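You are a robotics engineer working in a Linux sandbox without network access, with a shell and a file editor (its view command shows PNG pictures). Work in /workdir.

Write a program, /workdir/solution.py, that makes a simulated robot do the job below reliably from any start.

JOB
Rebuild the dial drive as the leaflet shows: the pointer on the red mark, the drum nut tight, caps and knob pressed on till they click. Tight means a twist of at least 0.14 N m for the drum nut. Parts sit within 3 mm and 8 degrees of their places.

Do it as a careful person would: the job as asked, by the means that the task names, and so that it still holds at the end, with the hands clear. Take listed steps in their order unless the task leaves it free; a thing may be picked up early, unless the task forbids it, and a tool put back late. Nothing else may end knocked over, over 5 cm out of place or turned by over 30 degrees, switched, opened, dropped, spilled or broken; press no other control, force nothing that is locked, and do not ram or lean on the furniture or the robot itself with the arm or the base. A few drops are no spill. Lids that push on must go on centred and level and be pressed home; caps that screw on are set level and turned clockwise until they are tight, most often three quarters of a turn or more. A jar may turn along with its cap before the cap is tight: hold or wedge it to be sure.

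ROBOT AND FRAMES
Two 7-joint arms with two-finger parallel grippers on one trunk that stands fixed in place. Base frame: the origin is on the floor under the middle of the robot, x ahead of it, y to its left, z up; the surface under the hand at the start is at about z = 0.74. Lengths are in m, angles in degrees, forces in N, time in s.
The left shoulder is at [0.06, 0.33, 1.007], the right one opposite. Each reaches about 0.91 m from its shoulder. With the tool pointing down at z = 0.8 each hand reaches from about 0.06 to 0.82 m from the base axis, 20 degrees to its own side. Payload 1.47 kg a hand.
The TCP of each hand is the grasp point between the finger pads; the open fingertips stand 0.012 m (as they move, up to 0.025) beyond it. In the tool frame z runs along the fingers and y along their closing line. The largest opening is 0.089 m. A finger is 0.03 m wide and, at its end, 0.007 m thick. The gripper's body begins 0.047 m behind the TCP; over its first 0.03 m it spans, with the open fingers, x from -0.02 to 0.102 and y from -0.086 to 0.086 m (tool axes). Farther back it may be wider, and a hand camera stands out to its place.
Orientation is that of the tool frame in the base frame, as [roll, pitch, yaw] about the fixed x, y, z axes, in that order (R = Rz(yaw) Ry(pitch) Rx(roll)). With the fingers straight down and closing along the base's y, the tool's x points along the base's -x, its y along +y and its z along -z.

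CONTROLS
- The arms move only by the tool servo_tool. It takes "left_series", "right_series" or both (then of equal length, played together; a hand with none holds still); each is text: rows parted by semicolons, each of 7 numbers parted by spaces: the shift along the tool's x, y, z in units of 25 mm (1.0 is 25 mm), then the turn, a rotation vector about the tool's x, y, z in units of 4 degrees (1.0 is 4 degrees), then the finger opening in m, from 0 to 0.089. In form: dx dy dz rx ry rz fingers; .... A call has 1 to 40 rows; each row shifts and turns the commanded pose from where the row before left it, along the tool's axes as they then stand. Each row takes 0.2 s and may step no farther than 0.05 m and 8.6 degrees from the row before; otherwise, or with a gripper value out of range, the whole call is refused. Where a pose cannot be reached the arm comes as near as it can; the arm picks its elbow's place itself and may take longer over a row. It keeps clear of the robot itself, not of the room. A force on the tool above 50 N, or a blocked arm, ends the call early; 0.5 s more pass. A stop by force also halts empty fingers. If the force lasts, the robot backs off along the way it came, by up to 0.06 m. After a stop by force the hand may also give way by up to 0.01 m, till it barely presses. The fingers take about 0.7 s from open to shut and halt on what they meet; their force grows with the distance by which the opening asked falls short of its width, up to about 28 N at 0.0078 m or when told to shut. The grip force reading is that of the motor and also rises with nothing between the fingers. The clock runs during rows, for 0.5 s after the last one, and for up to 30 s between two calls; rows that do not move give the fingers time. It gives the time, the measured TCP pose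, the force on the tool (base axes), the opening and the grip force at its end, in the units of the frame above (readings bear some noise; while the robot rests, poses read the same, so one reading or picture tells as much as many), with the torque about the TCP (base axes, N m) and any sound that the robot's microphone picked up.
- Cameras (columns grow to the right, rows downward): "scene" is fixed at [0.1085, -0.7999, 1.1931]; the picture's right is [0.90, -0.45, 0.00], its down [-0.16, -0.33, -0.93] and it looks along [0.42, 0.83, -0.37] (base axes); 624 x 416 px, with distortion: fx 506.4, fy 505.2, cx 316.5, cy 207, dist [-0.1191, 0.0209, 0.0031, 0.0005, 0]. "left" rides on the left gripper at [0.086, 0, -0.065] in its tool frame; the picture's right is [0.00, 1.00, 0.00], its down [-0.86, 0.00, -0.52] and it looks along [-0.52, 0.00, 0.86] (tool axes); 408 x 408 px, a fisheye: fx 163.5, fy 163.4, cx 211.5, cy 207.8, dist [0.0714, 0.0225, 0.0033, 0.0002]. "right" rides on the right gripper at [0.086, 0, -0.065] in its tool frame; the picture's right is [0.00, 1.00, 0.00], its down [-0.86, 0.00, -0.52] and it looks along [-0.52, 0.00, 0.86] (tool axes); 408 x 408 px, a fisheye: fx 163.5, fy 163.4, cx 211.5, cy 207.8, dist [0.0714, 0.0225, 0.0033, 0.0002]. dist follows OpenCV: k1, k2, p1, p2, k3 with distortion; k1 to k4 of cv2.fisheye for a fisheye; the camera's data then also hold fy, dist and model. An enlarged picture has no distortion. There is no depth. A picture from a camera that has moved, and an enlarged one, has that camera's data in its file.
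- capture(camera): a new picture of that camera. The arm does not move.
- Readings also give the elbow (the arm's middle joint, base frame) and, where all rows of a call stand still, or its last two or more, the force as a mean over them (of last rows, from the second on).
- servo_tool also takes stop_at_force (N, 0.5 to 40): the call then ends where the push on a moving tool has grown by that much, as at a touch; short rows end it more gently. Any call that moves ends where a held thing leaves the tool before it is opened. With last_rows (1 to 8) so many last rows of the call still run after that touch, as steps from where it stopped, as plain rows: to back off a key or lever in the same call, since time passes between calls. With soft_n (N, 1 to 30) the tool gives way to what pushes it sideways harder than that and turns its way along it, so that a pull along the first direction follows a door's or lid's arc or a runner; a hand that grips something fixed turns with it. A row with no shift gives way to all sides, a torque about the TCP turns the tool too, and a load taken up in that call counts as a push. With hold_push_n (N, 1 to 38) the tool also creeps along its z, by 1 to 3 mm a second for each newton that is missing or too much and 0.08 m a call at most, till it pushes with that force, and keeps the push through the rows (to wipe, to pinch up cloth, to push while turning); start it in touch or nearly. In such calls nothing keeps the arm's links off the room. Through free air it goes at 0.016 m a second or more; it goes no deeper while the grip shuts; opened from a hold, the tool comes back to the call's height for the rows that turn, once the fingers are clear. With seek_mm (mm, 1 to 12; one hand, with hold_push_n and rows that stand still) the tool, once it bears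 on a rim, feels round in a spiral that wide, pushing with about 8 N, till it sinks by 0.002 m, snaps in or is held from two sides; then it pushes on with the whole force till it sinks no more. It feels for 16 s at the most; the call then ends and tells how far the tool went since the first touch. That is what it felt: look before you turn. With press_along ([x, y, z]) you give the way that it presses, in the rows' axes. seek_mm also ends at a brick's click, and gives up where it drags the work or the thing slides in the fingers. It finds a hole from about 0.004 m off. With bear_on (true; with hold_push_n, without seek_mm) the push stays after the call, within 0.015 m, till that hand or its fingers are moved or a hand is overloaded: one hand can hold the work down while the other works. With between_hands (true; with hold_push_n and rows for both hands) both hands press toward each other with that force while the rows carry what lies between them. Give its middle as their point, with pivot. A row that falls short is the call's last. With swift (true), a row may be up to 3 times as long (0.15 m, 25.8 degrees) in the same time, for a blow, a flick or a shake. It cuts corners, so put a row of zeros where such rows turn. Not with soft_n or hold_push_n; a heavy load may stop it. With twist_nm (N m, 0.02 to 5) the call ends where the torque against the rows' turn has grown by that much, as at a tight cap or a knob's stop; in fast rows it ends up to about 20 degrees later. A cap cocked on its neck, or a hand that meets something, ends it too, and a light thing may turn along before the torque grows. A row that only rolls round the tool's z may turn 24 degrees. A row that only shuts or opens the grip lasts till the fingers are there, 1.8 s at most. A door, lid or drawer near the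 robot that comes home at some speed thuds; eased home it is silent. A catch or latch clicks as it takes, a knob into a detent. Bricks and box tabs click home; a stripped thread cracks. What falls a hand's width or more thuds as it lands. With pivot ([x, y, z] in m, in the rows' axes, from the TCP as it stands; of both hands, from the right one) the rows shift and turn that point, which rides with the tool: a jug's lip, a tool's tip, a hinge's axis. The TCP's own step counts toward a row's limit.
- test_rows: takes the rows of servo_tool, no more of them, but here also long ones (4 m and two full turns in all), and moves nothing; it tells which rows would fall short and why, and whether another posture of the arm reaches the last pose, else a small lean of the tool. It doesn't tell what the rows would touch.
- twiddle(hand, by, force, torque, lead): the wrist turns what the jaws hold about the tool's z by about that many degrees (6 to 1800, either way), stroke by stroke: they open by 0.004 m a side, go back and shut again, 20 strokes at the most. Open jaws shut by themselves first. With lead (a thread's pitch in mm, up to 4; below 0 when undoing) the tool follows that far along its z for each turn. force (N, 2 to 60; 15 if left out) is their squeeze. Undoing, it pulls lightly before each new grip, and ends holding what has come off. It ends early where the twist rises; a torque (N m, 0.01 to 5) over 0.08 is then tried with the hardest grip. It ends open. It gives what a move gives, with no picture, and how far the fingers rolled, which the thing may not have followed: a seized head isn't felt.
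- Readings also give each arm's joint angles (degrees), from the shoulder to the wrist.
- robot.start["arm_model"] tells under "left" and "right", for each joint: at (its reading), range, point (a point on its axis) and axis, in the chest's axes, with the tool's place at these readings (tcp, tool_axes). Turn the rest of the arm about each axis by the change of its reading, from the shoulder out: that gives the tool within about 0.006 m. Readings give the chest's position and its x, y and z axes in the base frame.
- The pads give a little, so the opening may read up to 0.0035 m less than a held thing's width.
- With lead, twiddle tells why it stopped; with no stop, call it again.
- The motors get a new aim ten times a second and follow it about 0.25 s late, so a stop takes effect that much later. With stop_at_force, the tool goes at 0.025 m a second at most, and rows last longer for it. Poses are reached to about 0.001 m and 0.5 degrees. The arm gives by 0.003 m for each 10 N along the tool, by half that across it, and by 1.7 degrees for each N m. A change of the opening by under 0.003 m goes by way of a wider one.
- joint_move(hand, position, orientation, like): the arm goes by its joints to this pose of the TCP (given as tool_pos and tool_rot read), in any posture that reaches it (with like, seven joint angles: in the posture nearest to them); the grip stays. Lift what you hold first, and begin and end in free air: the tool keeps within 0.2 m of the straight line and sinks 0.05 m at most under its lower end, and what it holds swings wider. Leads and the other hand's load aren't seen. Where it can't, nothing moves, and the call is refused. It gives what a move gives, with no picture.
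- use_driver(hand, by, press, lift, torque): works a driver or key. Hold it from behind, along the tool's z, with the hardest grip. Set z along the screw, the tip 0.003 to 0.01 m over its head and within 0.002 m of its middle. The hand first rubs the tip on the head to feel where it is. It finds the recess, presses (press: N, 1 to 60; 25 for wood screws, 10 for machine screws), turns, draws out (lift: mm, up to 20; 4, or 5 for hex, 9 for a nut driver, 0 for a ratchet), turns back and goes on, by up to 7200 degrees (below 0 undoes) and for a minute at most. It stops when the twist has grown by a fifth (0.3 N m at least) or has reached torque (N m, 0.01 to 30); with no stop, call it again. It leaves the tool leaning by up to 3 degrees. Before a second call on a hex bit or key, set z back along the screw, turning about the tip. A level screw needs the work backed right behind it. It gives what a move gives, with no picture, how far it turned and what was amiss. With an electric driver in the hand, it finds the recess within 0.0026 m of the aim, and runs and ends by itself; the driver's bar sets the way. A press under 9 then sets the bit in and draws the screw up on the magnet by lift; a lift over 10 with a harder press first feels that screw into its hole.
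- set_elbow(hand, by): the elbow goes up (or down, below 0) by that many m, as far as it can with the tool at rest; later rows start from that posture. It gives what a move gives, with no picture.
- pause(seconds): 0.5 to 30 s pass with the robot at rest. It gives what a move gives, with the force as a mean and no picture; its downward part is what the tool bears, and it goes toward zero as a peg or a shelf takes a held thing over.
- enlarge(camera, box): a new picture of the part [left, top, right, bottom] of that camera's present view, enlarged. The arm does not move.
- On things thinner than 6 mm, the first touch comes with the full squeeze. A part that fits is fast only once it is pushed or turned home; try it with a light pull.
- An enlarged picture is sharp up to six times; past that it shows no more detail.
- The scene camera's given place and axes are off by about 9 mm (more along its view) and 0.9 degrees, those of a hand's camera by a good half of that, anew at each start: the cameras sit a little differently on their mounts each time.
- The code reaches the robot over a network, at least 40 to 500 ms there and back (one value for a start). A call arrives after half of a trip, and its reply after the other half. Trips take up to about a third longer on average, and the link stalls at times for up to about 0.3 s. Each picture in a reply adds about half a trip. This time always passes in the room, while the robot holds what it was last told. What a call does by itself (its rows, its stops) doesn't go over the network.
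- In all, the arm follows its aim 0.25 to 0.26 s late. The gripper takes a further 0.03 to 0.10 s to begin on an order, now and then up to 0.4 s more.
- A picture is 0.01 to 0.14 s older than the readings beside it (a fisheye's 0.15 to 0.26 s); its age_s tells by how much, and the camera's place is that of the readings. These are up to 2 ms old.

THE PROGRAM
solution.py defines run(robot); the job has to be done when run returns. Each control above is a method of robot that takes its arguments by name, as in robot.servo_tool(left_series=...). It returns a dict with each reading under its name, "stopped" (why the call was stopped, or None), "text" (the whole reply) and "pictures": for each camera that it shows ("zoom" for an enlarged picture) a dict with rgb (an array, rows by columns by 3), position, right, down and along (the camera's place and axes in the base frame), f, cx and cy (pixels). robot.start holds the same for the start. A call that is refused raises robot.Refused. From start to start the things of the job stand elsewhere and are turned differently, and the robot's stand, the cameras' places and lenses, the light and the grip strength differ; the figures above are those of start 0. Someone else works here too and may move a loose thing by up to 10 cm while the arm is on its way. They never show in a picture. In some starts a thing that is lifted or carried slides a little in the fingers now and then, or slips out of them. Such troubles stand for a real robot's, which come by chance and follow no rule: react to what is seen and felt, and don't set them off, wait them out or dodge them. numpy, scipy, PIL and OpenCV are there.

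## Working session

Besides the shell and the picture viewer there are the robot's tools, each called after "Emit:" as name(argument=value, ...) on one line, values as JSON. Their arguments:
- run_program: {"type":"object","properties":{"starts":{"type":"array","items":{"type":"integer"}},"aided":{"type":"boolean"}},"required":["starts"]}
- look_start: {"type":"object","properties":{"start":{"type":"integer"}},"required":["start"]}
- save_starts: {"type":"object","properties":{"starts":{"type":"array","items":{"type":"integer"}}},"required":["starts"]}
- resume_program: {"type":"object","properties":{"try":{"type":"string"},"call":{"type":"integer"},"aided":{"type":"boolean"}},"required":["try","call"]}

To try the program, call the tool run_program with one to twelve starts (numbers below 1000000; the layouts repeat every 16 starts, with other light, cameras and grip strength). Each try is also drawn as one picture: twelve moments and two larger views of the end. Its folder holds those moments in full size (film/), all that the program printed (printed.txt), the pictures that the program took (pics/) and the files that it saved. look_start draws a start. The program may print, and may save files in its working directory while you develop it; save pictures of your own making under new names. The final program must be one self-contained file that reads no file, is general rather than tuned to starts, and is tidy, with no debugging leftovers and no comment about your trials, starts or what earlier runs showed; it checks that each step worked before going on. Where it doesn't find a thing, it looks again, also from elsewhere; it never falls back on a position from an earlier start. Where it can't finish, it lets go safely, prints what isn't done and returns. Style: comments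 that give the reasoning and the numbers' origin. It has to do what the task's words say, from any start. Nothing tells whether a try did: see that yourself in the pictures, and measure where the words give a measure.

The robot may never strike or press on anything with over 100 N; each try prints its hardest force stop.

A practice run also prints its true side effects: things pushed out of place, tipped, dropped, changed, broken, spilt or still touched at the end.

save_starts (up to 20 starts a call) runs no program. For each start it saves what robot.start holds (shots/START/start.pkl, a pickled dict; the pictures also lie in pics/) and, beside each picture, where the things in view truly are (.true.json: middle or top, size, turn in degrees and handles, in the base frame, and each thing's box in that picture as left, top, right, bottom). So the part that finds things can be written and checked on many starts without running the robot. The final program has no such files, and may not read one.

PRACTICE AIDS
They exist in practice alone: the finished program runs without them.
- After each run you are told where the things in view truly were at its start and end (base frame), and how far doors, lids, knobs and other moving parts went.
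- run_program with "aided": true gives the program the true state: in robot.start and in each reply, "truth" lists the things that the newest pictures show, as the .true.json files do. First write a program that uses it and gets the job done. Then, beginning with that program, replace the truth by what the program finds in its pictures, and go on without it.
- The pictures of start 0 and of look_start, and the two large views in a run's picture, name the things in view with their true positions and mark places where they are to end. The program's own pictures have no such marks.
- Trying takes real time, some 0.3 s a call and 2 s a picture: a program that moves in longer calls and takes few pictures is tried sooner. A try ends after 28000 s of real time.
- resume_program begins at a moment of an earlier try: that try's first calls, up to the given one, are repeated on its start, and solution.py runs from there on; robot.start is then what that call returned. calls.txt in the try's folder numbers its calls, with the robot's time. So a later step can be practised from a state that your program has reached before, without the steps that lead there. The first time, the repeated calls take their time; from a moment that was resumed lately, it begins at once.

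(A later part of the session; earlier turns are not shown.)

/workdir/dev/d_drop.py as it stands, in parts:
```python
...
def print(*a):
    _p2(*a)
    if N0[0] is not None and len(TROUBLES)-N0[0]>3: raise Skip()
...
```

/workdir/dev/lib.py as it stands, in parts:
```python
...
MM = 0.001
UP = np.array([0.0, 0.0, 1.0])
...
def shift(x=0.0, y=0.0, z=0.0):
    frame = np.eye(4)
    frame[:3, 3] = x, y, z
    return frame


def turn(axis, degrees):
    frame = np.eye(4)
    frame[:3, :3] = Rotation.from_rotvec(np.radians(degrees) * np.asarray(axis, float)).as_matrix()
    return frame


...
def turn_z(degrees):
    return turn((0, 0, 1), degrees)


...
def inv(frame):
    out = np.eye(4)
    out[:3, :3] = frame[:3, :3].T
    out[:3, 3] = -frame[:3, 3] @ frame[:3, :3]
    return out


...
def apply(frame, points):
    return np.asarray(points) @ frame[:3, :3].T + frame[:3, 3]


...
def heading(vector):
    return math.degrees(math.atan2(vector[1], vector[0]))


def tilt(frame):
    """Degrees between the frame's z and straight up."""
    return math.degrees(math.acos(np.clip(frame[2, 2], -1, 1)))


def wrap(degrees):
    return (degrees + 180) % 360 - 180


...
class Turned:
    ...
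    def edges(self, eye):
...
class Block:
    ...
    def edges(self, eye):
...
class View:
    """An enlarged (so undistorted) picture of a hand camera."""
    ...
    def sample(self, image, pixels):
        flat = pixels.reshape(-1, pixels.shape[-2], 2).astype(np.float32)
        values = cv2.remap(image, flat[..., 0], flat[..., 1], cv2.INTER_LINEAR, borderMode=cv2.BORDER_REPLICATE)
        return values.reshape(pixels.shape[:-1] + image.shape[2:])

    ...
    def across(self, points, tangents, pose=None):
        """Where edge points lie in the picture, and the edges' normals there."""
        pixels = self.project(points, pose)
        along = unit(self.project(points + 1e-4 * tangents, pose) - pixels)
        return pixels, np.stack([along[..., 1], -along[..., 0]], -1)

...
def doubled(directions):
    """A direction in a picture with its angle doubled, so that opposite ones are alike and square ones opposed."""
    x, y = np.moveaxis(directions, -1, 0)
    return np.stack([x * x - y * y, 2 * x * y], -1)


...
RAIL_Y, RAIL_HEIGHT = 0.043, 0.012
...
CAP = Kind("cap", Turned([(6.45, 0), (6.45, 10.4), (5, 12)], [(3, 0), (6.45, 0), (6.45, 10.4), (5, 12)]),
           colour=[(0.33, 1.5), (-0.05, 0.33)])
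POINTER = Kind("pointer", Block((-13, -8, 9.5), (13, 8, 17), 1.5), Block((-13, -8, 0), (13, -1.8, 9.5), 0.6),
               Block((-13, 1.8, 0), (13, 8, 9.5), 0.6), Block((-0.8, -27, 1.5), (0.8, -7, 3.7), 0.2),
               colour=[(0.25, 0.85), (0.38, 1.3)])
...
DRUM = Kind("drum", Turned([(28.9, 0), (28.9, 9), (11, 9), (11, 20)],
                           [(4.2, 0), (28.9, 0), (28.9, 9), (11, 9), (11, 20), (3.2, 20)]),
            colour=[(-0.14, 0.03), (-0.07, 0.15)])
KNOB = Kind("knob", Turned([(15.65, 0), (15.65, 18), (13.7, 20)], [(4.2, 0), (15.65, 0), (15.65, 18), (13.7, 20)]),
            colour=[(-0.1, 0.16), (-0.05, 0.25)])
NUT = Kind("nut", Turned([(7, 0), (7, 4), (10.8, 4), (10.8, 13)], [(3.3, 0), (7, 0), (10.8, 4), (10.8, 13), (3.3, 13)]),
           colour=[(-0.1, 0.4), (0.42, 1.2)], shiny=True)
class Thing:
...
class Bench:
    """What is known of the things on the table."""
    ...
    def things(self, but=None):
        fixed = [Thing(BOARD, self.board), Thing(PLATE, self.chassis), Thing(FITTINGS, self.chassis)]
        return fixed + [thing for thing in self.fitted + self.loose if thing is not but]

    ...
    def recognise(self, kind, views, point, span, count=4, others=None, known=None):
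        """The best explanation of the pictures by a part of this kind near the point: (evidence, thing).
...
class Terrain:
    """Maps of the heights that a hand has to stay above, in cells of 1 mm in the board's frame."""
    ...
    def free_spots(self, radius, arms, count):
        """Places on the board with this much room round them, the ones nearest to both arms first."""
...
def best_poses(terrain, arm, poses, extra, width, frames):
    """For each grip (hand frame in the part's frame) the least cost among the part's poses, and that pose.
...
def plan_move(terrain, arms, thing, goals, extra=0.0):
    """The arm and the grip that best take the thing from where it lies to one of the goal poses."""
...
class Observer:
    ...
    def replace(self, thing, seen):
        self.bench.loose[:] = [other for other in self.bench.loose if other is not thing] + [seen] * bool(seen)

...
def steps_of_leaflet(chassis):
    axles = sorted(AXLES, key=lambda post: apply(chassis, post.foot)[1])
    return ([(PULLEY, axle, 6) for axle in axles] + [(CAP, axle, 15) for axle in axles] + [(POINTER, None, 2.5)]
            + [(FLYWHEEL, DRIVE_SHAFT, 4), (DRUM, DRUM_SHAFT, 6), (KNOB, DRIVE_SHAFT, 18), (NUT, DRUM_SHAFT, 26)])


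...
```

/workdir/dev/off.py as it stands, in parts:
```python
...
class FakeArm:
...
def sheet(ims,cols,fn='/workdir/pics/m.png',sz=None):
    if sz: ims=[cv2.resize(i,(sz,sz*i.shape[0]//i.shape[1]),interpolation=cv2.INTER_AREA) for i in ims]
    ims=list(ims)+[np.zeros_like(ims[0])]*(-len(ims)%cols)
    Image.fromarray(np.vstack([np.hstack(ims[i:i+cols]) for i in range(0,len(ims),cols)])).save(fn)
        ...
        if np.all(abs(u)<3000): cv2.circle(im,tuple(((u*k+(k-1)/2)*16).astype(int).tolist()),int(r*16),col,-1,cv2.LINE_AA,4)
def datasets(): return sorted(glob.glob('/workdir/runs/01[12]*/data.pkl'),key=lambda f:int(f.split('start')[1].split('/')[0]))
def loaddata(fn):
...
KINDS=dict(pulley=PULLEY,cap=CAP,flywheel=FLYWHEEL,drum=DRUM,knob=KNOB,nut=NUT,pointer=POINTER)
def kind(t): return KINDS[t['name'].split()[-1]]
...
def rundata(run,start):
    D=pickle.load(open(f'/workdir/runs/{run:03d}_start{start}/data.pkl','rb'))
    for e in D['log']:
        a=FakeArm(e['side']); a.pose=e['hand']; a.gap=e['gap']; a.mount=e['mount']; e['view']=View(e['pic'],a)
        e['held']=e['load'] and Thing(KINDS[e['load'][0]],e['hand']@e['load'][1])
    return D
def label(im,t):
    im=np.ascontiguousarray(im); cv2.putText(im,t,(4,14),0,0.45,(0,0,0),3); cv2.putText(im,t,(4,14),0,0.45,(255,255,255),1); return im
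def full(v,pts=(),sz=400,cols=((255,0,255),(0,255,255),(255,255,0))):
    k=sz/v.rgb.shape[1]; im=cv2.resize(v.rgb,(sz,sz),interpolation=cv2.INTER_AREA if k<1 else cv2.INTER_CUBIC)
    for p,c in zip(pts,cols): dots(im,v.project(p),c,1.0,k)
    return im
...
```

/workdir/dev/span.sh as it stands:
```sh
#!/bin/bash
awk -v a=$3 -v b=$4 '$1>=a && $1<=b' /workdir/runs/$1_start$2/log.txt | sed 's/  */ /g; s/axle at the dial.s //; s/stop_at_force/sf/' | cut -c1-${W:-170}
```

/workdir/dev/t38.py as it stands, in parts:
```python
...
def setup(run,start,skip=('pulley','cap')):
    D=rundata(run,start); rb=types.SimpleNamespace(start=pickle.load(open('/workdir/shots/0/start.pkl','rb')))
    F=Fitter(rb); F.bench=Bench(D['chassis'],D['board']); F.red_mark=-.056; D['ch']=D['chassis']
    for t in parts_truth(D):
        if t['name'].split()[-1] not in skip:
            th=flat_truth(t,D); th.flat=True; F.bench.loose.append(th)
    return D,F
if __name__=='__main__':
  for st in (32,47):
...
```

```bash
cd /workdir; W=135 dev/span.sh 025 40 1800 2900 | grep -v "chassis seen" | grep -vE "recognise 2 .*<(pointer|flywheel|drum|knob|nut)" | grep -vE "glance|locate|check_seat|free_hands|lower|survey" | head -120
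```

```text
1829.5 finish (cap middle axle 15) -> (False None) 
1913.8 recognise 1 (0.732 <flywheel [615.7 302.1 756.6] t108>)
1920.2 recognise 2 (0.05531 <cap [631.2 302.1 746.6] t90F>)
1920.2 inspect <flywheel [643.8 298.5 765.6] t114> -> None 
1950.2 recognise 1 (0.676 <flywheel [ 350. -160.9 752.5] t16>)
1956.4 recognise 2 (0.06099 <cap [ 337.9 -169.1 746.6] t90F>)
1956.4 inspect <flywheel [ 349.5 -160.1 755.3] t14> -> <flywheel [ 349.5 -160.7 753.1] t15> 
1979.5 recognise 1 (0.6758 <cap [545. -39.6 777.5] t90F>)
1985.6 recognise 2 (0.6001 <cap [545.1 -39.5 777.5] t90F>)
1985.6 recognise 2 (0.5967 <cap [545.1 -39.5 777.5] t90F>)
1985.6 inspect <cap [545.5 -39.5 777.5] t90F> -> <cap [545.1 -39.5 777.5] t90F> 
1985.6 plan <cap [545.1 -39.5 777.5] t90F> [562.1 -22.8 786.3] -> (Plan 12.8r w13 a90 h4 r170 x5 False) 
2013.7 recognise 3 (0.5343 <cap [545.2 -39.4 777.3] t90F>)
2023.8 recognise 1 (0.6541 <cap [544.6 -39.4 777.5] t90F>)
2029.4 recognise 2 (0.556 <cap [545.1 -39.4 777.3] t90F>)
2029.4 recognise 2 (0.556 <cap [545.1 -39.4 777.3] t90F>)
2029.4 inspect <cap [545.1 -39.5 777.5] t90F> -> <cap [545.1 -39.4 777.3] t90F> 
2029.4 plan <cap [545.1 -39.4 777.3] t90F> [562.1 -22.8 786.3] -> (Plan 12.4r w13 a90 h1 r165 x5 False) 
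2053.3 recognise 3 (0.5037 <cap [545.3 -39.3 777.3] t90F>)
2065.6 grasp Plan 12.4r w13 a90 h1 r165 x5 <cap [545.3 -39.3 777.3] t90F> -> None 
2065.6 pick <cap [545.1 -39.5 777.5] t90F> [562.1 -22.8 786.3] -> (r False) 
2071.8 check_load r -> moved [ 0.3 0. -0.4] pitch 2.2
2075.4 #808 r {'sf': 3} z781.7 F [0.3, -0.1, 0.3] gap 0.0124 STOP 
2077.9 set_down r -> None 
2081.0 recognise 1 (0.6603 <cap [456.4 -55.7 757.5] t90F>)
2086.5 recognise 2 (0.6223 <cap [456.5 -55.7 757.3] t90F>)
2086.5 recognise 2 (0.6223 <cap [456.5 -55.7 757.3] t90F>)
2086.5 inspect <cap [456.2 -55.4 757. ] t90> -> <cap [456.5 -55.7 757.3] t90F> 
2086.5 plan <cap [456.5 -55.7 757.3] t90F> [562.1 -22.8 786.3] -> (Plan 10.7r w13 a90 h1 r47 x-2 False) 
2112.9 recognise 3 (0.6232 <cap [456.5 -55.7 757.5] t90F>)
2124.4 grasp Plan 10.7r w13 a90 h1 r47 x-2 <cap [456.5 -55.7 757.5] t90F> -> None 
2124.4 pick <cap [456.5 -55.7 757.3] t90F> [562.1 -22.8 786.3] -> (r False) 
2128.0 check_load r -> moved [ 0.7 -0.1 -0.4] pitch 3.1
2131.7 #828 r {'sf': 3} z780.8 F [-0.6, -0.2, 0.7] gap 0.0128 STOP 
2134.1 set_down r -> None 
2137.4 recognise 1 (0.6771 <cap [456.9 -55.8 757.4] t90F>)
2143.0 recognise 2 (0.6442 <cap [456.8 -55.8 757.6] t90F>)
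2143.0 recognise 2 (0.6442 <cap [456.8 -55.8 757.6] t90F>)
2143.0 inspect <cap [456.2 -55.4 757. ] t90> -> <cap [456.8 -55.8 757.6] t90F> 
2143.0 plan <cap [456.8 -55.8 757.6] t90F> [562.1 -22.8 786.3] -> (Plan 11.2r w13 a90 h5 r40 x-2 False) 
2170.1 recognise 3 (0.6293 <cap [456.9 -55.7 757.2] t90F>)
2182.4 grasp Plan 11.2r w13 a90 h5 r40 x-2 <cap [456.9 -55.7 757.2] t90F> -> None 
2182.4 pick <cap [456.8 -55.8 757.6] t90F> [562.1 -22.8 786.3] -> (r False) 
2186.0 check_load r -> moved [ 0.6 0. -1.3] pitch 0.7
2190.2 #848 r {'sf': 3} z780.3 F [-0.6, -0.4, 0.0] gap 0.0128 STOP 
2192.6 set_down r -> None 
2195.8 recognise 1 (0.6522 <cap [456.3 -54.1 757.5] t90F>)
2202.0 recognise 2 (0.6072 <cap [456.6 -54.1 757.1] t90F>)
2202.0 recognise 2 (0.5996 <cap [456.5 -54.1 757.3] t90F>)
2202.0 inspect <cap [456.2 -55.4 757. ] t90> -> <cap [456.6 -54.1 757.1] t90F> 
2202.0 plan <cap [456.6 -54.1 757.1] t90F> [562.1 -22.8 786.3] -> (Plan 10.5r w13 a30 h60 r30 x-14 False) 
2235.1 recognise 3 (0.5797 <cap [456.4 -54. 757.6] t90F>)
2235.1 plan <cap [456.4 -54. 757.6] t90F> [562.1 -22.8 786.3] -> (Plan 10.9r w13 a90 h3 r43 x-2 False) 
2247.5 recognise 3 (0.5858 <cap [456.3 -53.8 757.6] t90F>)
2265.7 grasp Plan 10.9r w13 a90 h3 r43 x-2 <cap [456.3 -53.8 757.6] t90F> -> None 
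2265.7 pick <cap [456.6 -54.1 757.1] t90F> [562.1 -22.8 786.3] -> (r False) 
2269.3 check_load r -> moved [ 0.6 -0.1 -0.5] pitch 3.0
2273.6 #876 r {'sf': 3} z781.2 F [0.2, -0.7, 0.3] gap 0.0128 STOP 
2276.0 set_down r -> None 
2279.2 recognise 1 (0.7096 <cap [456.7 -55.3 757.5] t90F>)
2285.4 recognise 2 (0.6855 <cap [456.7 -55.3 757.6] t90F>)
2285.4 recognise 2 (0.6855 <cap [456.7 -55.3 757.6] t90F>)
2285.4 inspect <cap [456.2 -55.4 757. ] t90> -> <cap [456.7 -55.3 757.6] t90F> 
2285.4 plan <cap [456.7 -55.3 757.6] t90F> [562.1 -22.8 786.3] -> (Plan 10.9r w13 a90 h2 r47 x-2 False) 
2316.5 recognise 3 (0.6673 <cap [456.7 -55.3 757.5] t90F>)
2330.6 grasp Plan 10.9r w13 a90 h2 r47 x-2 <cap [456.7 -55.3 757.5] t90F> -> None 
2330.6 pick <cap [456.7 -55.3 757.6] t90F> [562.1 -22.8 786.3] -> (r False) 
2334.2 check_load r -> moved [ 0.4 0.2 -2.3] pitch 0.0
2338.1 #898 r {'sf': 3} z780.7 F [0.4, 0.4, 0.2] gap 0.0128 STOP 
2340.6 set_down r -> None 
2343.8 recognise 1 (0.6929 <cap [456.6 -54.7 757.4] t90F>)
2349.8 recognise 2 (0.6709 <cap [456.6 -54.7 757.5] t90F>)
2349.8 recognise 2 (0.6709 <cap [456.6 -54.7 757.5] t90F>)
2349.8 inspect <cap [456.2 -55.4 757. ] t90> -> <cap [456.6 -54.7 757.5] t90F> 
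2349.8 plan <cap [456.6 -54.7 757.5] t90F> [562.1 -22.8 786.3] -> (Plan 10.7r w13 a30 h60 r28 x-14 False) 
2378.6 recognise 3 (0.6321 <cap [456.6 -54.7 757.5] t90F>)
2386.8 #912 r {'sf': 6} z783.2 F [0.3, 0.6, 0.8] gap 0.0216 STOP 
2389.3 grasp RAISED Trouble('a finger met something beside the cap')
2389.3 pick RAISED Trouble('a finger met something beside the cap')
2389.3 PRINT cap: a finger met something beside the cap; looking again
2407.7 finish (cap middle axle 15) -> (False None) 
2502.2 recognise 1 (0.6697 <flywheel [ 349.7 -160.7 752.7] t16>)
2508.6 recognise 2 (0.04089 <cap [ 338.4 -147.2 746.6] t90F>)
2508.6 inspect <flywheel [ 349.1 -160.9 753.4] t13> -> <flywheel [ 349.4 -160.5 753. ] t15> 
2533.2 recognise 1 (0.7033 <cap [456.5 -54.6 757.5] t90F>)
2539.6 recognise 2 (0.6616 <cap [456.6 -54.6 757.3] t90F>)
2539.6 recognise 2 (0.6574 <cap [456.5 -54.6 757.6] t90F>)
2539.6 inspect <cap [456.8 -54.9 757.3] t90F> -> <cap [456.6 -54.6 757.3] t90F> 
2539.6 plan <cap [456.6 -54.6 757.3] t90F> [562.1 -22.8 786.3] -> (Plan 10.9r w13 a90 h2 r42 x-2 False) 
2565.7 recognise 3 (0.6764 <cap [456.6 -54.6 757.5] t90F>)
2580.3 grasp Plan 10.9r w13 a90 h2 r42 x-2 <cap [456.6 -54.6 757.5] t90F> -> None 
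2580.3 pick <cap [456.6 -54.6 757.3] t90F> [562.1 -22.8 786.3] -> (r False) 
2584.0 check_load r -> moved [ 0.7 -0.1 -0.9] pitch 0.0
2588.1 #994 r {'sf': 3} z780.7 F [0.5, -0.1, 1.2] gap 0.013 STOP 
2590.6 set_down r -> None 
2593.8 recognise 1 (0.6619 <cap [453.3 -58. 757.3] t90F>)
2600.2 recognise 2 (0.6118 <cap [453.3 -57.9 757.2] t90F>)
2600.2 recognise 2 (0.6118 <cap [453.3 -57.9 757.2] t90F>)
2600.2 inspect <cap [454.5 -56. 757. ] t90> -> <cap [453.3 -57.9 757.2] t90F> 
2600.2 plan <cap [453.3 -57.9 757.2] t90F> [562.1 -22.8 786.3] -> (Plan 11.2r w13 a90 h4 r41 x-2 False) 
2632.3 recognise 3 (0.6067 <cap [453.3 -57.9 757.2] t90F>)
2644.9 grasp Plan 11.2r w13 a90 h4 r41 x-2 <cap [453.3 -57.9 757.2] t90F> -> None 
2644.9 pick <cap [453.3 -57.9 757.2] t90F> [562.1 -22.8 786.3] -> (r False) 
2648.4 check_load r -> moved [ 0.7 -0.1 -1.5] pitch 2.7
2652.2 #1014 r {'sf': 3} z779.9 F [0.1, 0.3, 0.7] gap 0.0128 STOP 
2654.7 set_down r -> None 
2657.8 recognise 1 (0.681 <cap [454.9 -56.2 757.3] t90F>)
2664.2 recognise 2 (0.6164 <cap [454.9 -56.2 757.1] t90F>)
2664.2 recognise 2 (0.5998 <cap [454.8 -56.2 757.5] t90F>)
2664.2 inspect <cap [454.5 -56. 757. ] t90> -> <cap [454.9 -56.2 757.1] t90F> 
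2664.2 plan <cap [454.9 -56.2 757.1] t90F> [562.1 -22.8 786.3] -> (Plan 10.7r w13 a90 h1 r43 x-2 False) 
2689.2 recognise 3 (0.6075 <cap [454.8 -56.1 757.1] t90F>)
2704.8 grasp Plan 10.7r w13 a90 h1 r43 x-2 <cap [454.8 -56.1 757.1] t90F> -> None 
2704.8 pick <cap [454.9 -56.2 757.1] t90F> [562.1 -22.8 786.3] -> (r False) 
2708.4 check_load r -> moved [ 0.3 -0.1 -1. ] pitch 3.2
2712.3 #1038 r {'sf': 3} z780.7 F [0.3, 0.4, 0.6] gap 0.0127 STOP 
2714.8 set_down r -> None 
2717.8 recognise 1 (0.6831 <cap [455.2 -55.8 757.1] t90F>)
2723.4 recognise 2 (0.6468 <cap [455.4 -55.8 757. ] t90F>)
2723.4 recognise 2 (0.6104 <cap [455.4 -55.8 757.2] t90F>)
```

```bash
cd /workdir/dev; cat > t47.py <<'E'
from off import *
D=rundata(25,38)
ims=[]
for e in D['log']:
    if e['tag'] in('inspect','pick') and (1140<e['t']<1210 or 1490<e['t']<1535 or 1830<e['t']<1845 or 3480<e['t']<3640):
        ims.append(label(full(e['view'],sz=260),f"{e['tag']} {e['t']:.0f}"))
print(len(ims)); sheet(ims[:20],5)
E
python3 t47.py; cd ..; W=135 dev/span.sh 025 44 1000 2350 | grep -E "plan|PRINT|grasp|set_down|inspect <cap|check_load|RAISED" | head -70
```

```text
24
1150.8 inspect <cap [ 626.1 -120.3 777.7] t0F> -> None 
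1189.2 inspect <cap [ 805.3 -416.9 745.9] t63> -> None 
1229.3 inspect <cap [ 804.9 -416.1 746.7] t63> -> None 
1262.5 inspect <cap [ 804.7 -408.9 747.1] t63> -> None 
1292.5 inspect <cap [ 805.1 -419.7 746.1] t63> -> None 
1323.6 inspect <cap [ 804.6 -375.5 747.7] t65> -> None 
1355.4 inspect <cap [ 821.2 -339.5 747.8] t125> -> None 
1390.5 inspect <cap [ 826.3 -338.5 748.5] t122> -> None 
1427.1 inspect <cap [ 886.9 -339.3 747.2] t121> -> <cap [ 873.3 -341.7 741.8] t116> 
1427.1 plan RAISED Trouble('the fingers find no way to bring the cap to its seat')
1427.1 pick RAISED Trouble('the fingers find no way to bring the cap to its seat')
1427.1 PRINT cap: the fingers find no way to bring the cap to its seat; looking again
1636.8 inspect <cap [ 812.9 -341.3 747.8] t124> -> None 
1670.2 inspect <cap [ 819.1 -339.7 747.3] t123> -> None 
1704.1 inspect <cap [ 824.6 -339.4 746.8] t121> -> None 
1736.3 inspect <cap [ 811.4 -390.4 746.9] t103> -> None 
1768.6 inspect <cap [ 813.7 -375.2 746.8] t73> -> None 
1797.6 inspect <cap [ 813.9 -372.2 746.2] t73> -> None 
1825.8 inspect <cap [638.5 -68.3 772.8] t77> -> None 
1856.9 inspect <cap [ 624.5 -121.9 777.7] t0F> -> None 
1856.9 plan <cap [547.4 -23.8 757.7] t0F> [ 610.6 -116.1 786.7] -> (Plan 1.2r w13 a0 h0 r49 x-0 True) 
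1899.9 grasp Plan 1.2r w13 a0 h0 r49 x-0 <cap [547.3 -23.6 757.7] t0F> -> None 
1903.2 check_load r -> moved [-0.2 -0. 0.3] pitch 0.7
1921.9 check_load r -> moved [-0. -0. -0.9] pitch 20.7
1927.3 check_load r -> moved [-0.6 0. -0. ] pitch 0.9
1933.9 set_down r -> None 
1937.2 inspect <cap [466. 14.1 757.7] t0> -> <cap [467.9 12.5 757.7] t0F> 
1937.2 plan <cap [467.9 12.5 757.7] t0F> [ 610.6 -116.1 786.7] -> (Plan 1.2r w13 a0 h0 r55 x-0 True) 
1956.8 grasp Plan 1.2r w13 a0 h0 r55 x-0 <cap [468. 12.5 757.7] t0F> -> None 
1959.3 insert RAISED Trouble('the cap slipped out of the fingers')
1959.3 PRINT cap: the cap slipped out of the fingers; looking again
2091.0 inspect <cap [ 807.6 -356.6 747.5] t132> -> None 
2118.3 inspect <cap [ 807.9 -352.6 747.8] t134> -> None 
2147.1 inspect <cap [ 809. -353. 746.5] t134> -> None 
2175.0 inspect <cap [ 804.5 -399.1 747.5] t131> -> None 
2202.5 inspect <cap [ 808.1 -410.7 746.8] t131> -> None 
2228.6 inspect <cap [ 807.8 -410.5 747.1] t131> -> None 
2253.8 inspect <cap [ 806.1 -351.6 749.2] t43> -> None 
2279.0 inspect <cap [ 630.4 -112.5 777.7] t90F> -> <cap [ 630.5 -112.5 777.8] t90F> 
2279.0 plan <cap [ 666.7 -179.2 757.7] t0F> [ 610.6 -116.1 786.7] -> (Plan 2.5r w13 a0 h0 r140 x-0 True) 
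2302.1 plan <cap [ 666.4 -179.6 757.7] t0F> [ 610.6 -116.1 786.7] -> (Plan 2.6r w13 a0 h0 r121 x-4 True) 
2320.6 grasp Plan 2.6r w13 a0 h0 r121 x-4 <cap [ 666.6 -179.4 757.7] t0F> -> None 
2325.3 check_load r -> moved [-0.2 -0. 0.2] pitch 1.0
2343.5 plan <cap [ 630.5 -112.5 777.8] t90F> [691. -13. 786.7] -> (Plan 12.8r w13 a90 h1 r198 x-8 False) 
```

View /workdir/pics/m.png

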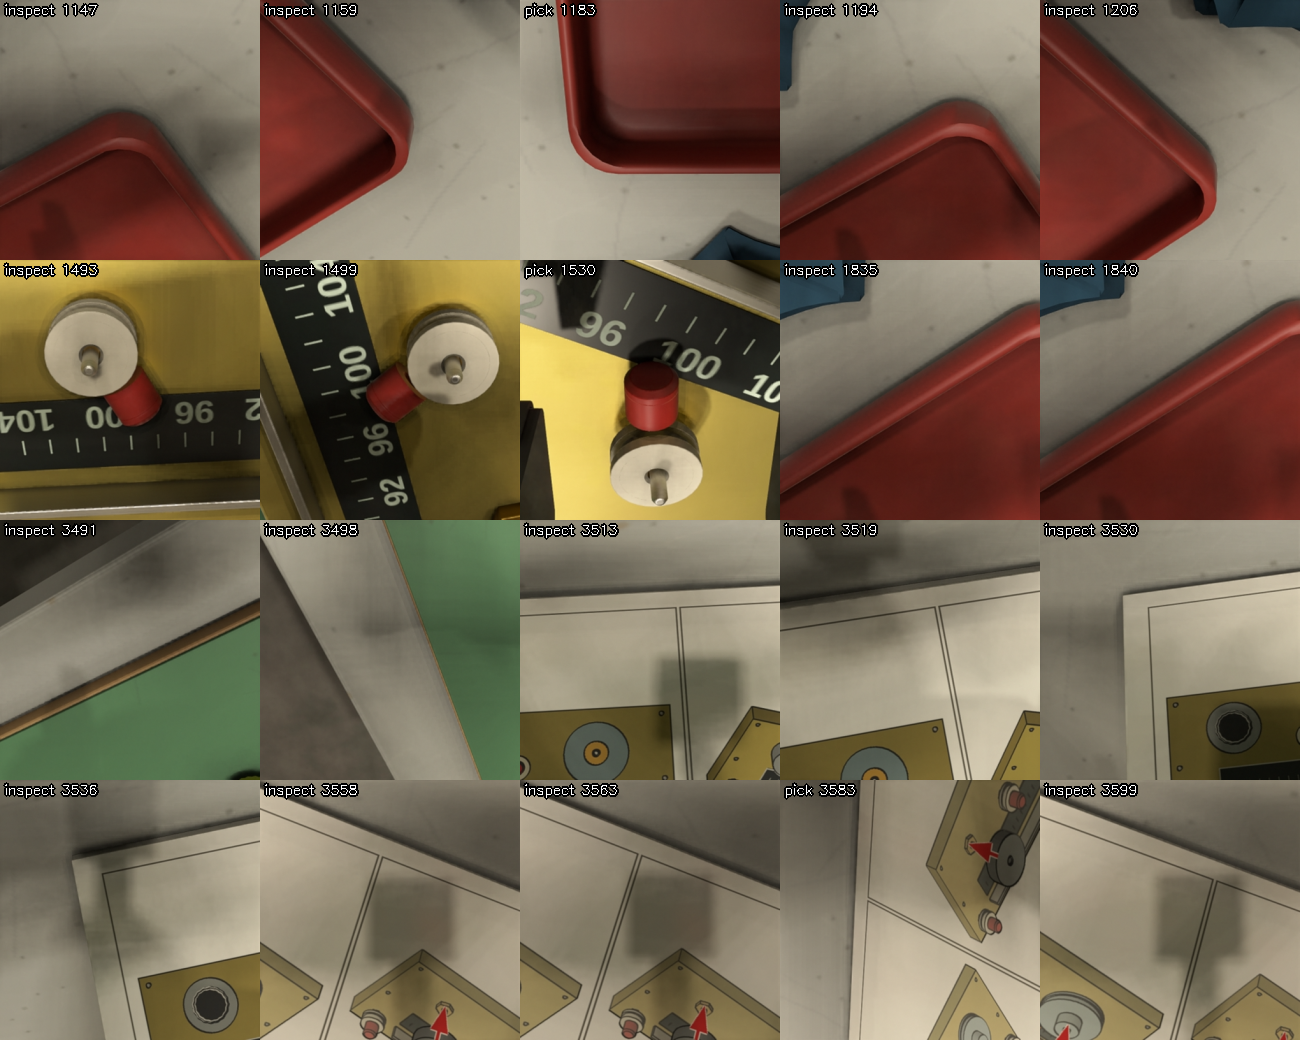

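```bash
cd /workdir/dev; cat > t48.py <<'E'
# dataset of inspections: (kind, thing, views, others, true?)
from off import *
import re
out=[]
for f in sorted(glob.glob('/workdir/runs/02[045]_*/data.pkl')+glob.glob('/workdir/runs/019_*/data.pkl')):
    run,st=map(int,re.findall(r'runs/(\d+)_start(\d+)',f)[0])
    try: D=rundata(run,st)
    except Exception as e: print(f,e); continue
    L=[l for l in open(f.replace('data.pkl','log.txt')) if re.match(r'\s*[\d.]+\s+inspect <',l)]
    E=[e for e in D['log'] if e['tag']=='inspect']
    for l in L:
        t=float(l.split()[0]); k=KINDS[re.findall(r'<(\w+)',l)[0]]
        last=[e for e in E if abs(e['t']-t)<0.06]
        if not last: continue
        G=[e for e in E if np.allclose(e['point'],last[0]['point']) and t-40<e['t']<=t+.06]
        p=G[0]['point']; T=[x for e in G for x in (e['truth'] or []) if x['name'].split()[-1] in KINDS]
        b=Bench(G[0]['chassis'],D['board']); steps=steps_of_leaflet(b.chassis)
        for kk,post,h in steps:
            seat=b.chassis@shift(*(post.foot if post else np.array([-.056,RAIL_Y,0]))+h*MM*UP); th=Thing(kk,seat)
            if any(kind(x) is kk and np.linalg.norm(np.array(x['centre'])-th.middle)<(.011 if kk is POINTER else .003) for x in T): b.fitted.append(th)
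        V=[e['view'] for e in G]
        ev,seen=b.recognise(k,V,p,0.018,6,b.things())
        near=[(np.linalg.norm(np.array(x['centre'])-seen.middle),x) for x in T if kind(x) is k]
        d,x=min(near,key=lambda a:a[0]) if near else (9,None)
        out.append(dict(run=run,st=st,t=t,kind=k.name,pose=seen.pose,flat=seen.flat,ev=ev,d=d,truth=x,point=p,chassis=b.chassis,board=b.board,fitted=[(q.shape.name,q.pose) for q in b.fitted],
                        views=[{a:e[a] for a in('side','hand','gap','mount','pic')} for e in G]))
    print(run,st,len(out),flush=True)
pickle.dump(out,open('insp.pkl','wb'))
E
timeout 560 python3 t48.py | tail -3
```

```text
25 38 81
25 44 149
25 45 177
```

```bash
cd /workdir/dev; cat > t49.py <<'E'
from off import *
def load():
    S=pickle.load(open('insp.pkl','rb'))
    for s in S:
        V=[]
        for e in s['views']:
            a=FakeArm(e['side']); a.pose=e['hand']; a.gap=e['gap']; a.mount=e['mount']; V.append(View(e['pic'],a))
        s['V']=V; b=s['b']=Bench(s['chassis'],s['board']); b.fitted=[Thing(KINDS[n],p) for n,p in s['fitted']]
        s['th']=Thing(KINDS[s['kind']],s['pose'])
    return S
def weakest(th,V,others):
    out=[]
    for v in V:
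        P,T=th.edges(v,others)
        if len(P)<=20: continue
        px,n=v.across(P,T); a=(v.sample(v.field,px)*doubled(n)).sum(1)
        ang=np.radians(np.arange(0,180,15)); w=abs(n@np.array([np.cos(ang),np.sin(ang)]))**8
        out.append(((a@w)/(w.sum(0)+1e-6)).min())
    return out
if __name__=='__main__':
  S=load()
  for s in sorted(S,key=lambda s:(s['d']<.004,s['kind'],-s['ev'])):
    if s['ev']<.4 and s['d']>.004: continue
    w=weakest(s['th'],s['V'],s['b'].things())
    print(s['run'],s['st'],'%5.0f'%s['t'],s['kind'][:4],'d%.0f'%min(99,s['d']*1000),'ev%.2f'%s['ev'],'t%.0f%s'%(tilt(s['pose']),'F'*s['flat']),np.round(w,2),end=' | ')
E
python3 t49.py
```

```text
25 38  1206 cap d99 ev0.61 t65 [-0.22 -0.25] | 25 38  1840 cap d99 ev0.60 t116 [-0.28 -0.33] | 25 44  1427 cap d99 ev0.57 t116 [-0.23 -0.2 ] | 25 38  1311 cap d99 ev0.54 t66 [-0.25 -0.26] | 25 38  1159 cap d99 ev0.53 t121 [-0.22 -0.26] | 25 38  1256 cap d99 ev0.49 t66 [-0.24 -0.25] | 25 38  1361 cap d99 ev0.45 t67 [-0.27 -0.3 ] | 25 44  1390 cap d99 ev0.44 t53 [-0.08 -0.18] | 25 38  2960 flyw d99 ev0.44 t90F [-0.01 -0.01] | 25 38  3792 knob d99 ev0.59 t87 [0.48 0.48] | 25 38  3563 knob d99 ev0.57 t86 [0.44 0.44] | 25 38  3746 knob d99 ev0.52 t87 [0.04 0.02] | 25 38  3637 knob d99 ev0.49 t90F [0.31 0.46] | 25 38  3604 knob d99 ev0.48 t96 [0.29 0.3 ] | 25 38  3951 knob d99 ev0.46 t90F [ 0.44 -0.04] | 25 38  3519 knob d99 ev0.41 t95 [0.17 0.43] | 25 45  1748 poin d10 ev0.86 t0F [0.83] | 25 44  3874 poin d9 ev0.86 t0F [0.82] | 25 44  2508 poin d9 ev0.85 t0F [0.8] | 20 36   402 poin d10 ev0.85 t0F [0.83] | 20 47   562 poin d11 ev0.85 t0F [0.82] | 25 44  1128 poin d9 ev0.83 t0F [0.79] | 25 44  2886 poin d9 ev0.83 t0F [0.81] | 19 45   556 poin d8 ev0.83 t90F [0.71] | 20 47   594 poin d11 ev0.83 t0F [0.76] |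 20 47   229 poin d11 ev0.80 t0F [0.75] | 25 45   170 poin d9 ev0.77 t90F [0.74 0.51] | 25 45  1012 poin d9 ev0.77 t90F [0.69 0.53] | 25 45   350 poin d9 ev0.76 t90F [0.71 0.41] | 25 45  1438 poin d9 ev0.76 t90F [0.69 0.76] | 25 45   584 poin d9 ev0.76 t90F [0.65 0.79] | 25 45  1230 poin d9 ev0.75 t90F [0.46 0.82] | 25 45  1669 poin d9 ev0.74 t90F [0.68 0.76] | 25 45   794 poin d9 ev0.72 t90F [0.6  0.79] | 19 45   598 poin d10 ev0.71 t0F [0.6] | 25 44  1590 poin d9 ev0.70 t3 [0.65 0.77] | 19 37   426 poin d10 ev0.67 t26 [0.61 0.7 ] | 24 44   176 poin d8 ev0.58 t29 [0.74] | 25 44  4075 cap d1 ev0.84 t0F [0.81] | 25 44  2652 cap d1 ev0.81 t0F [0.73] | 25 44  1937 cap d1 ev0.79 t0F [0.72] | 25 44  2279 cap d1 ev0.71 t90F [0.56 0.71] | 25 44  2586 cap d1 ev0.69 t90F [0.44 0.67] | 25 44  3903 cap d1 ev0.69 t90F [0.58 0.59] | 25 44  2912 cap d1 ev0.69 t90F [0.65 0.54] | 25 44  2986 cap d1 ev0.69 t90F [0.6  0.54] | 25 44  3024 cap d1 ev0.68 t90F [0.59 0.62] | 25 44  2864 cap d1 ev0.68 t90F [0.55 0.61] | 25 44  3188 cap d1 ev0.68 t90F [0.59 0.58] | 25 44  3506 cap d1 ev0.67 t90F [0.56 0.61] | 25 44  3277 cap d1 ev0.67 t90F [0.53 0.58] | 25 44  3321 cap d1 ev0.67 t90F [0.59 0.56] | 25 44  3682 cap d1 ev0.66 t90F [0.58 0.54] | 25 38  2244 cap d1 ev0.65 t84 [0.57 0.68] | 25 44  3592 cap d1 ev0.64 t90F [0.5 0.5] | 25 38  2152 cap d1 ev0.64 t85 [0.54 0.63] | 25 38  2345 cap d1 ev0.64 t85 [0.61 0.53] | 25 38  2105 cap d1 ev0.64 t84 [0.62 0.6 ] | 25 44  2951 cap d1 ev0.63 t90F [0.51 0.56] | 25 38  1600 cap d1 ev0.63 t84 [0.53 0.57] | 25 38  1548 cap d1 ev0.63 t85 [0.56 0.57] | 25 44  3638 cap d1 ev0.62 t90F [0.51 0.49] | 25 38  2294 cap d1 ev0.62 t85 [0.57 0.48] | 25 44  4014 cap d1 ev0.61 t90F [0.5  0.44] | 25 38  1499 cap d0 ev0.61 t85 [0.46 0.54] | 25 44  3966 cap d1 ev0.61 t90F [0.44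 0.51] | 25 44  2520 cap d1 ev0.61 t90F [0.52 0.38] | 25 38  2020 cap d1 ev0.61 t84 [0.53 0.54] | 25 38  1709 cap d1 ev0.60 t84 [0.45 0.58] | 25 44  3549 cap d1 ev0.59 t90F [0.5  0.44] | 25 38  1656 cap d1 ev0.59 t85 [0.46 0.51] | 25 44  3850 cap d1 ev0.59 t90F [0.54 0.36] | 25 44  3232 cap d1 ev0.58 t90F [0.44 0.47] | 25 38  2196 cap d1 ev0.57 t85 [0.45 0.47] | 25 38  2402 cap d1 ev0.57 t84 [0.39 0.48] | 25 38  2065 cap d1 ev0.55 t90F [0.27 0.45] | 25 38  3312 drum d1 ev0.74 t57 [0.7  0.48] | 25 45  2143 drum d0 ev0.74 t6 [0.69 0.76] | 25 45  1920 flyw d1 ev0.83 t44 [0.88 0.83] | 19 41   437 flyw d1 ev0.81 t21 [0.75 0.89] | 25 38  3036 flyw d0 ev0.80 t57 [0.8 0.8] | 24 44   154 flyw d1 ev0.76 t15 [0.66 0.79] | 25 44  2834 flyw d1 ev0.74 t14 [0.67 0.76] | 25 44  1105 flyw d1 ev0.74 t15 [0.67 0.77] | 25 44   545 flyw d1 ev0.74 t14 [0.72 0.7 ] | 25 44  3154 flyw d1 ev0.73 t14 [0.66 0.75] | 25 44  3820 flyw d1 ev0.73 t14 [0.66 0.74] | 25 44  3474 flyw d1 ev0.73 t14 [0.63 0.77] | 19 33   468 flyw d1 ev0.72 t27 [0.69 0.76] | 25 44   776 flyw d1 ev0.72 t14 [0.72 0.68] | 25 44  2484 flyw d1 ev0.71 t14 [0.63 0.68] | 25 44   319 flyw d1 ev0.71 t14 [0.57 0.7 ] | 25 44   154 flyw d1 ev0.70 t15 [0.59 0.69] | 20 40   645 flyw d1 ev0.68 t15 [0.63 0.71] | 20 47   206 flyw d1 ev0.68 t15 [0.65 0.65] | 25 44  1560 flyw d1 ev0.66 t15 [0.5  0.71] | 25 44  2058 flyw d1 ev0.64 t14 [0.43 0.68] | 19 37   642 knob d1 ev0.64 t33 [0.64 0.63] | 24 35   191 knob d1 ev0.61 t27 [0.69 0.59] | 20 35   193 knob d1 ev0.60 t27 [0.67 0.57] | 25 45  2541 knob d0 ev0.54 t90F [0.65 0.16] | 20 36   410 nut d1 ev0.75 t0F [0.7] | 25 45  2738 nut d1 ev0.65 t180F [0.58 0.55] | 25 45  2848 nut d1 ev0.64 t180F [0.67 0.39] | 20 47   241 nut d0 ev0.62 t57 [0.62 0.67] | 25 45  3065 nut d1 ev0.61 t180F [0.69 0.33] | 25 45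  2956 nut d0 ev0.59 t180F [0.6  0.38] | 25 45   382 pull d1 ev0.83 t0F [0.8] | 20 32   397 pull d1 ev0.81 t0F [0.8] | 25 38   302 pull d1 ev0.81 t0F [0.76] | 25 44   349 pull d1 ev0.81 t0F [0.77] | 20 32   159 pull d1 ev0.80 t0F [0.78] | 24 46   171 pull d2 ev0.80 t0F [0.76] | 25 45   613 pull d1 ev0.79 t0F [0.75] | 19 32   297 pull d1 ev0.79 t0F [0.78] | 19 47   239 pull d1 ev0.78 t0F [0.72] | 20 47   224 pull d1 ev0.77 t0F [0.73] | 19 41   151 pull d1 ev0.77 t53 [0.78 0.8 ] | 25 38   548 pull d1 ev0.75 t16 [0.78 0.76] | 25 44   862 pull d1 ev0.58 t90F [0.48 0.52] | 25 44   816 pull d2 ev0.32 t61 [0.38 0.23] | 
```

```bash
cd /workdir/dev; cat > t50.py <<'E'
from t38 import *
import lib
def rp(kind,spots,chassis,leans):
    axes = [(0, 1, 0), (0, -1, 0)] + [(1, 0, 0), (-1, 0, 0)] * (not kind.round)
    poses, costs = [], []
    for (lean, cost), axis in itertools.product(leans, axes):
        leaning = turn(axis, lean) @ shift(*-kind.middle)
        lowest = apply(leaning, kind.surface)[:, 2].min()
        if (lean or axis == axes[0]) and (kind.round or lowest > -0.016):
            for (rank, spot), yaw in itertools.product(enumerate(spots), range(0, 360, 20)):
                poses.append(shift(*spot - lowest * UP) @ turn_z(heading(chassis[:3, 0]) + yaw) @ leaning)
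                costs.append(cost + 0.2 * rank + (0 if kind.round else abs(wrap(yaw)) / 90))
    return np.array(poses), np.array(costs)
def lying(kind,spot,yaw,lean,axis=(0,1,0)):
    L=turn(axis,lean)@shift(*-kind.middle); low=apply(L,kind.surface)[:,2].min()
    return Thing(kind,shift(*spot-low*UP)@turn_z(yaw)@L)
def show(T,p,P,C):
    if p.arm is None: return 'NOPLAN'
    c,g=best_poses(T,p.arm,P,C,p.width,p.grip[None])
    return f"{p.cost:.1f}{p.arm.side[0]} w{p.width*1000:.0f} take{180-tilt(p.start@p.grip):.0f} put{180-tilt(g[0]@p.grip):.0f} lean{tilt(g[0]):.0f} x{apply(inv(p.grip),(0,0,.007))[0]*1000:.0f}"
if __name__=='__main__':
  D,F=setup(24,44,skip=tuple(KINDS)); T=Terrain(F.bench)
  for kind,lean,leans in ((CAP,90,[(0,0),(12,1),(24,3),(34,4)]),(CAP,180,[(90,0),(110,2)]),(NUT,90,[(0,0),(12,1),(24,3),(34,4)]),(NUT,180,[(90,0),(110,2)]),(KNOB,180,[(90,0),(110,2)]),(DRUM,180,[(40,0),(60,2)])):
    spots=T.free_spots(kind.radius+8*MM,F.arms,4); P,C=rp(kind,spots,F.bench.chassis,leans)
    print(kind.name,lean,np.round(spots[0],2))
    for yaw in range(0,360,45) if lean!=180 else [0]:
        t=time.time(); p=plan_move(T,[(a,0) for a in F.arms],lying(kind,spots[0],yaw,lean),P,C); print('  ',yaw,show(T,p,P,C),'%.0fs'%(time.time()-t),flush=True)
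E
timeout 570 python3 t50.py
```

```text
cap 90 [0.48 0.04 0.75]
   0 8.6l w13 take0 put56 lean34 x-8 2s
   45 7.8l w13 take60 put6 lean24 x-12 1s
   90 7.8l w13 take60 put6 lean24 x-12 1s
   135 8.2r w13 take0 put56 lean34 x-8 1s
   180 8.1r w13 take0 put56 lean34 x-8 1s
   225 8.2l w13 take0 put56 lean34 x-8 1s
   270 7.7r w13 take60 put6 lean24 x-12 1s
   315 7.7r w13 take60 put6 lean24 x-12 1s
cap 180 [0.48 0.04 0.75]
   0 6.4r w13 take10 put60 lean110 x-9 2s
nut 90 [ 0.48 -0.01  0.75]
   0 5.8r w22 take20 put58 lean12 x-8 3s
   45 5.5l w22 take60 put18 lean12 x-6 2s
   90 5.5l w22 take60 put18 lean12 x-6 3s
   135 5.5r w22 take20 put58 lean12 x-8 3s
   180 5.3r w22 take20 put58 lean12 x-8 2s
   225 5.5l w22 take20 put58 lean12 x-8 2s
   270 5.5r w22 take60 put18 lean12 x-6 3s
   315 5.5r w22 take60 put18 lean12 x-6 2s
nut 180 [ 0.48 -0.01  0.75]
   0 6.7l w22 take10 put60 lean110 x-4 1s
knob 180 [ 0.48 -0.04  0.75]
   0 4.8l w32 take60 put30 lean90 x-5 3s
drum 180 [0.5  0.02 0.75]
   0 NOPLAN 3s
```

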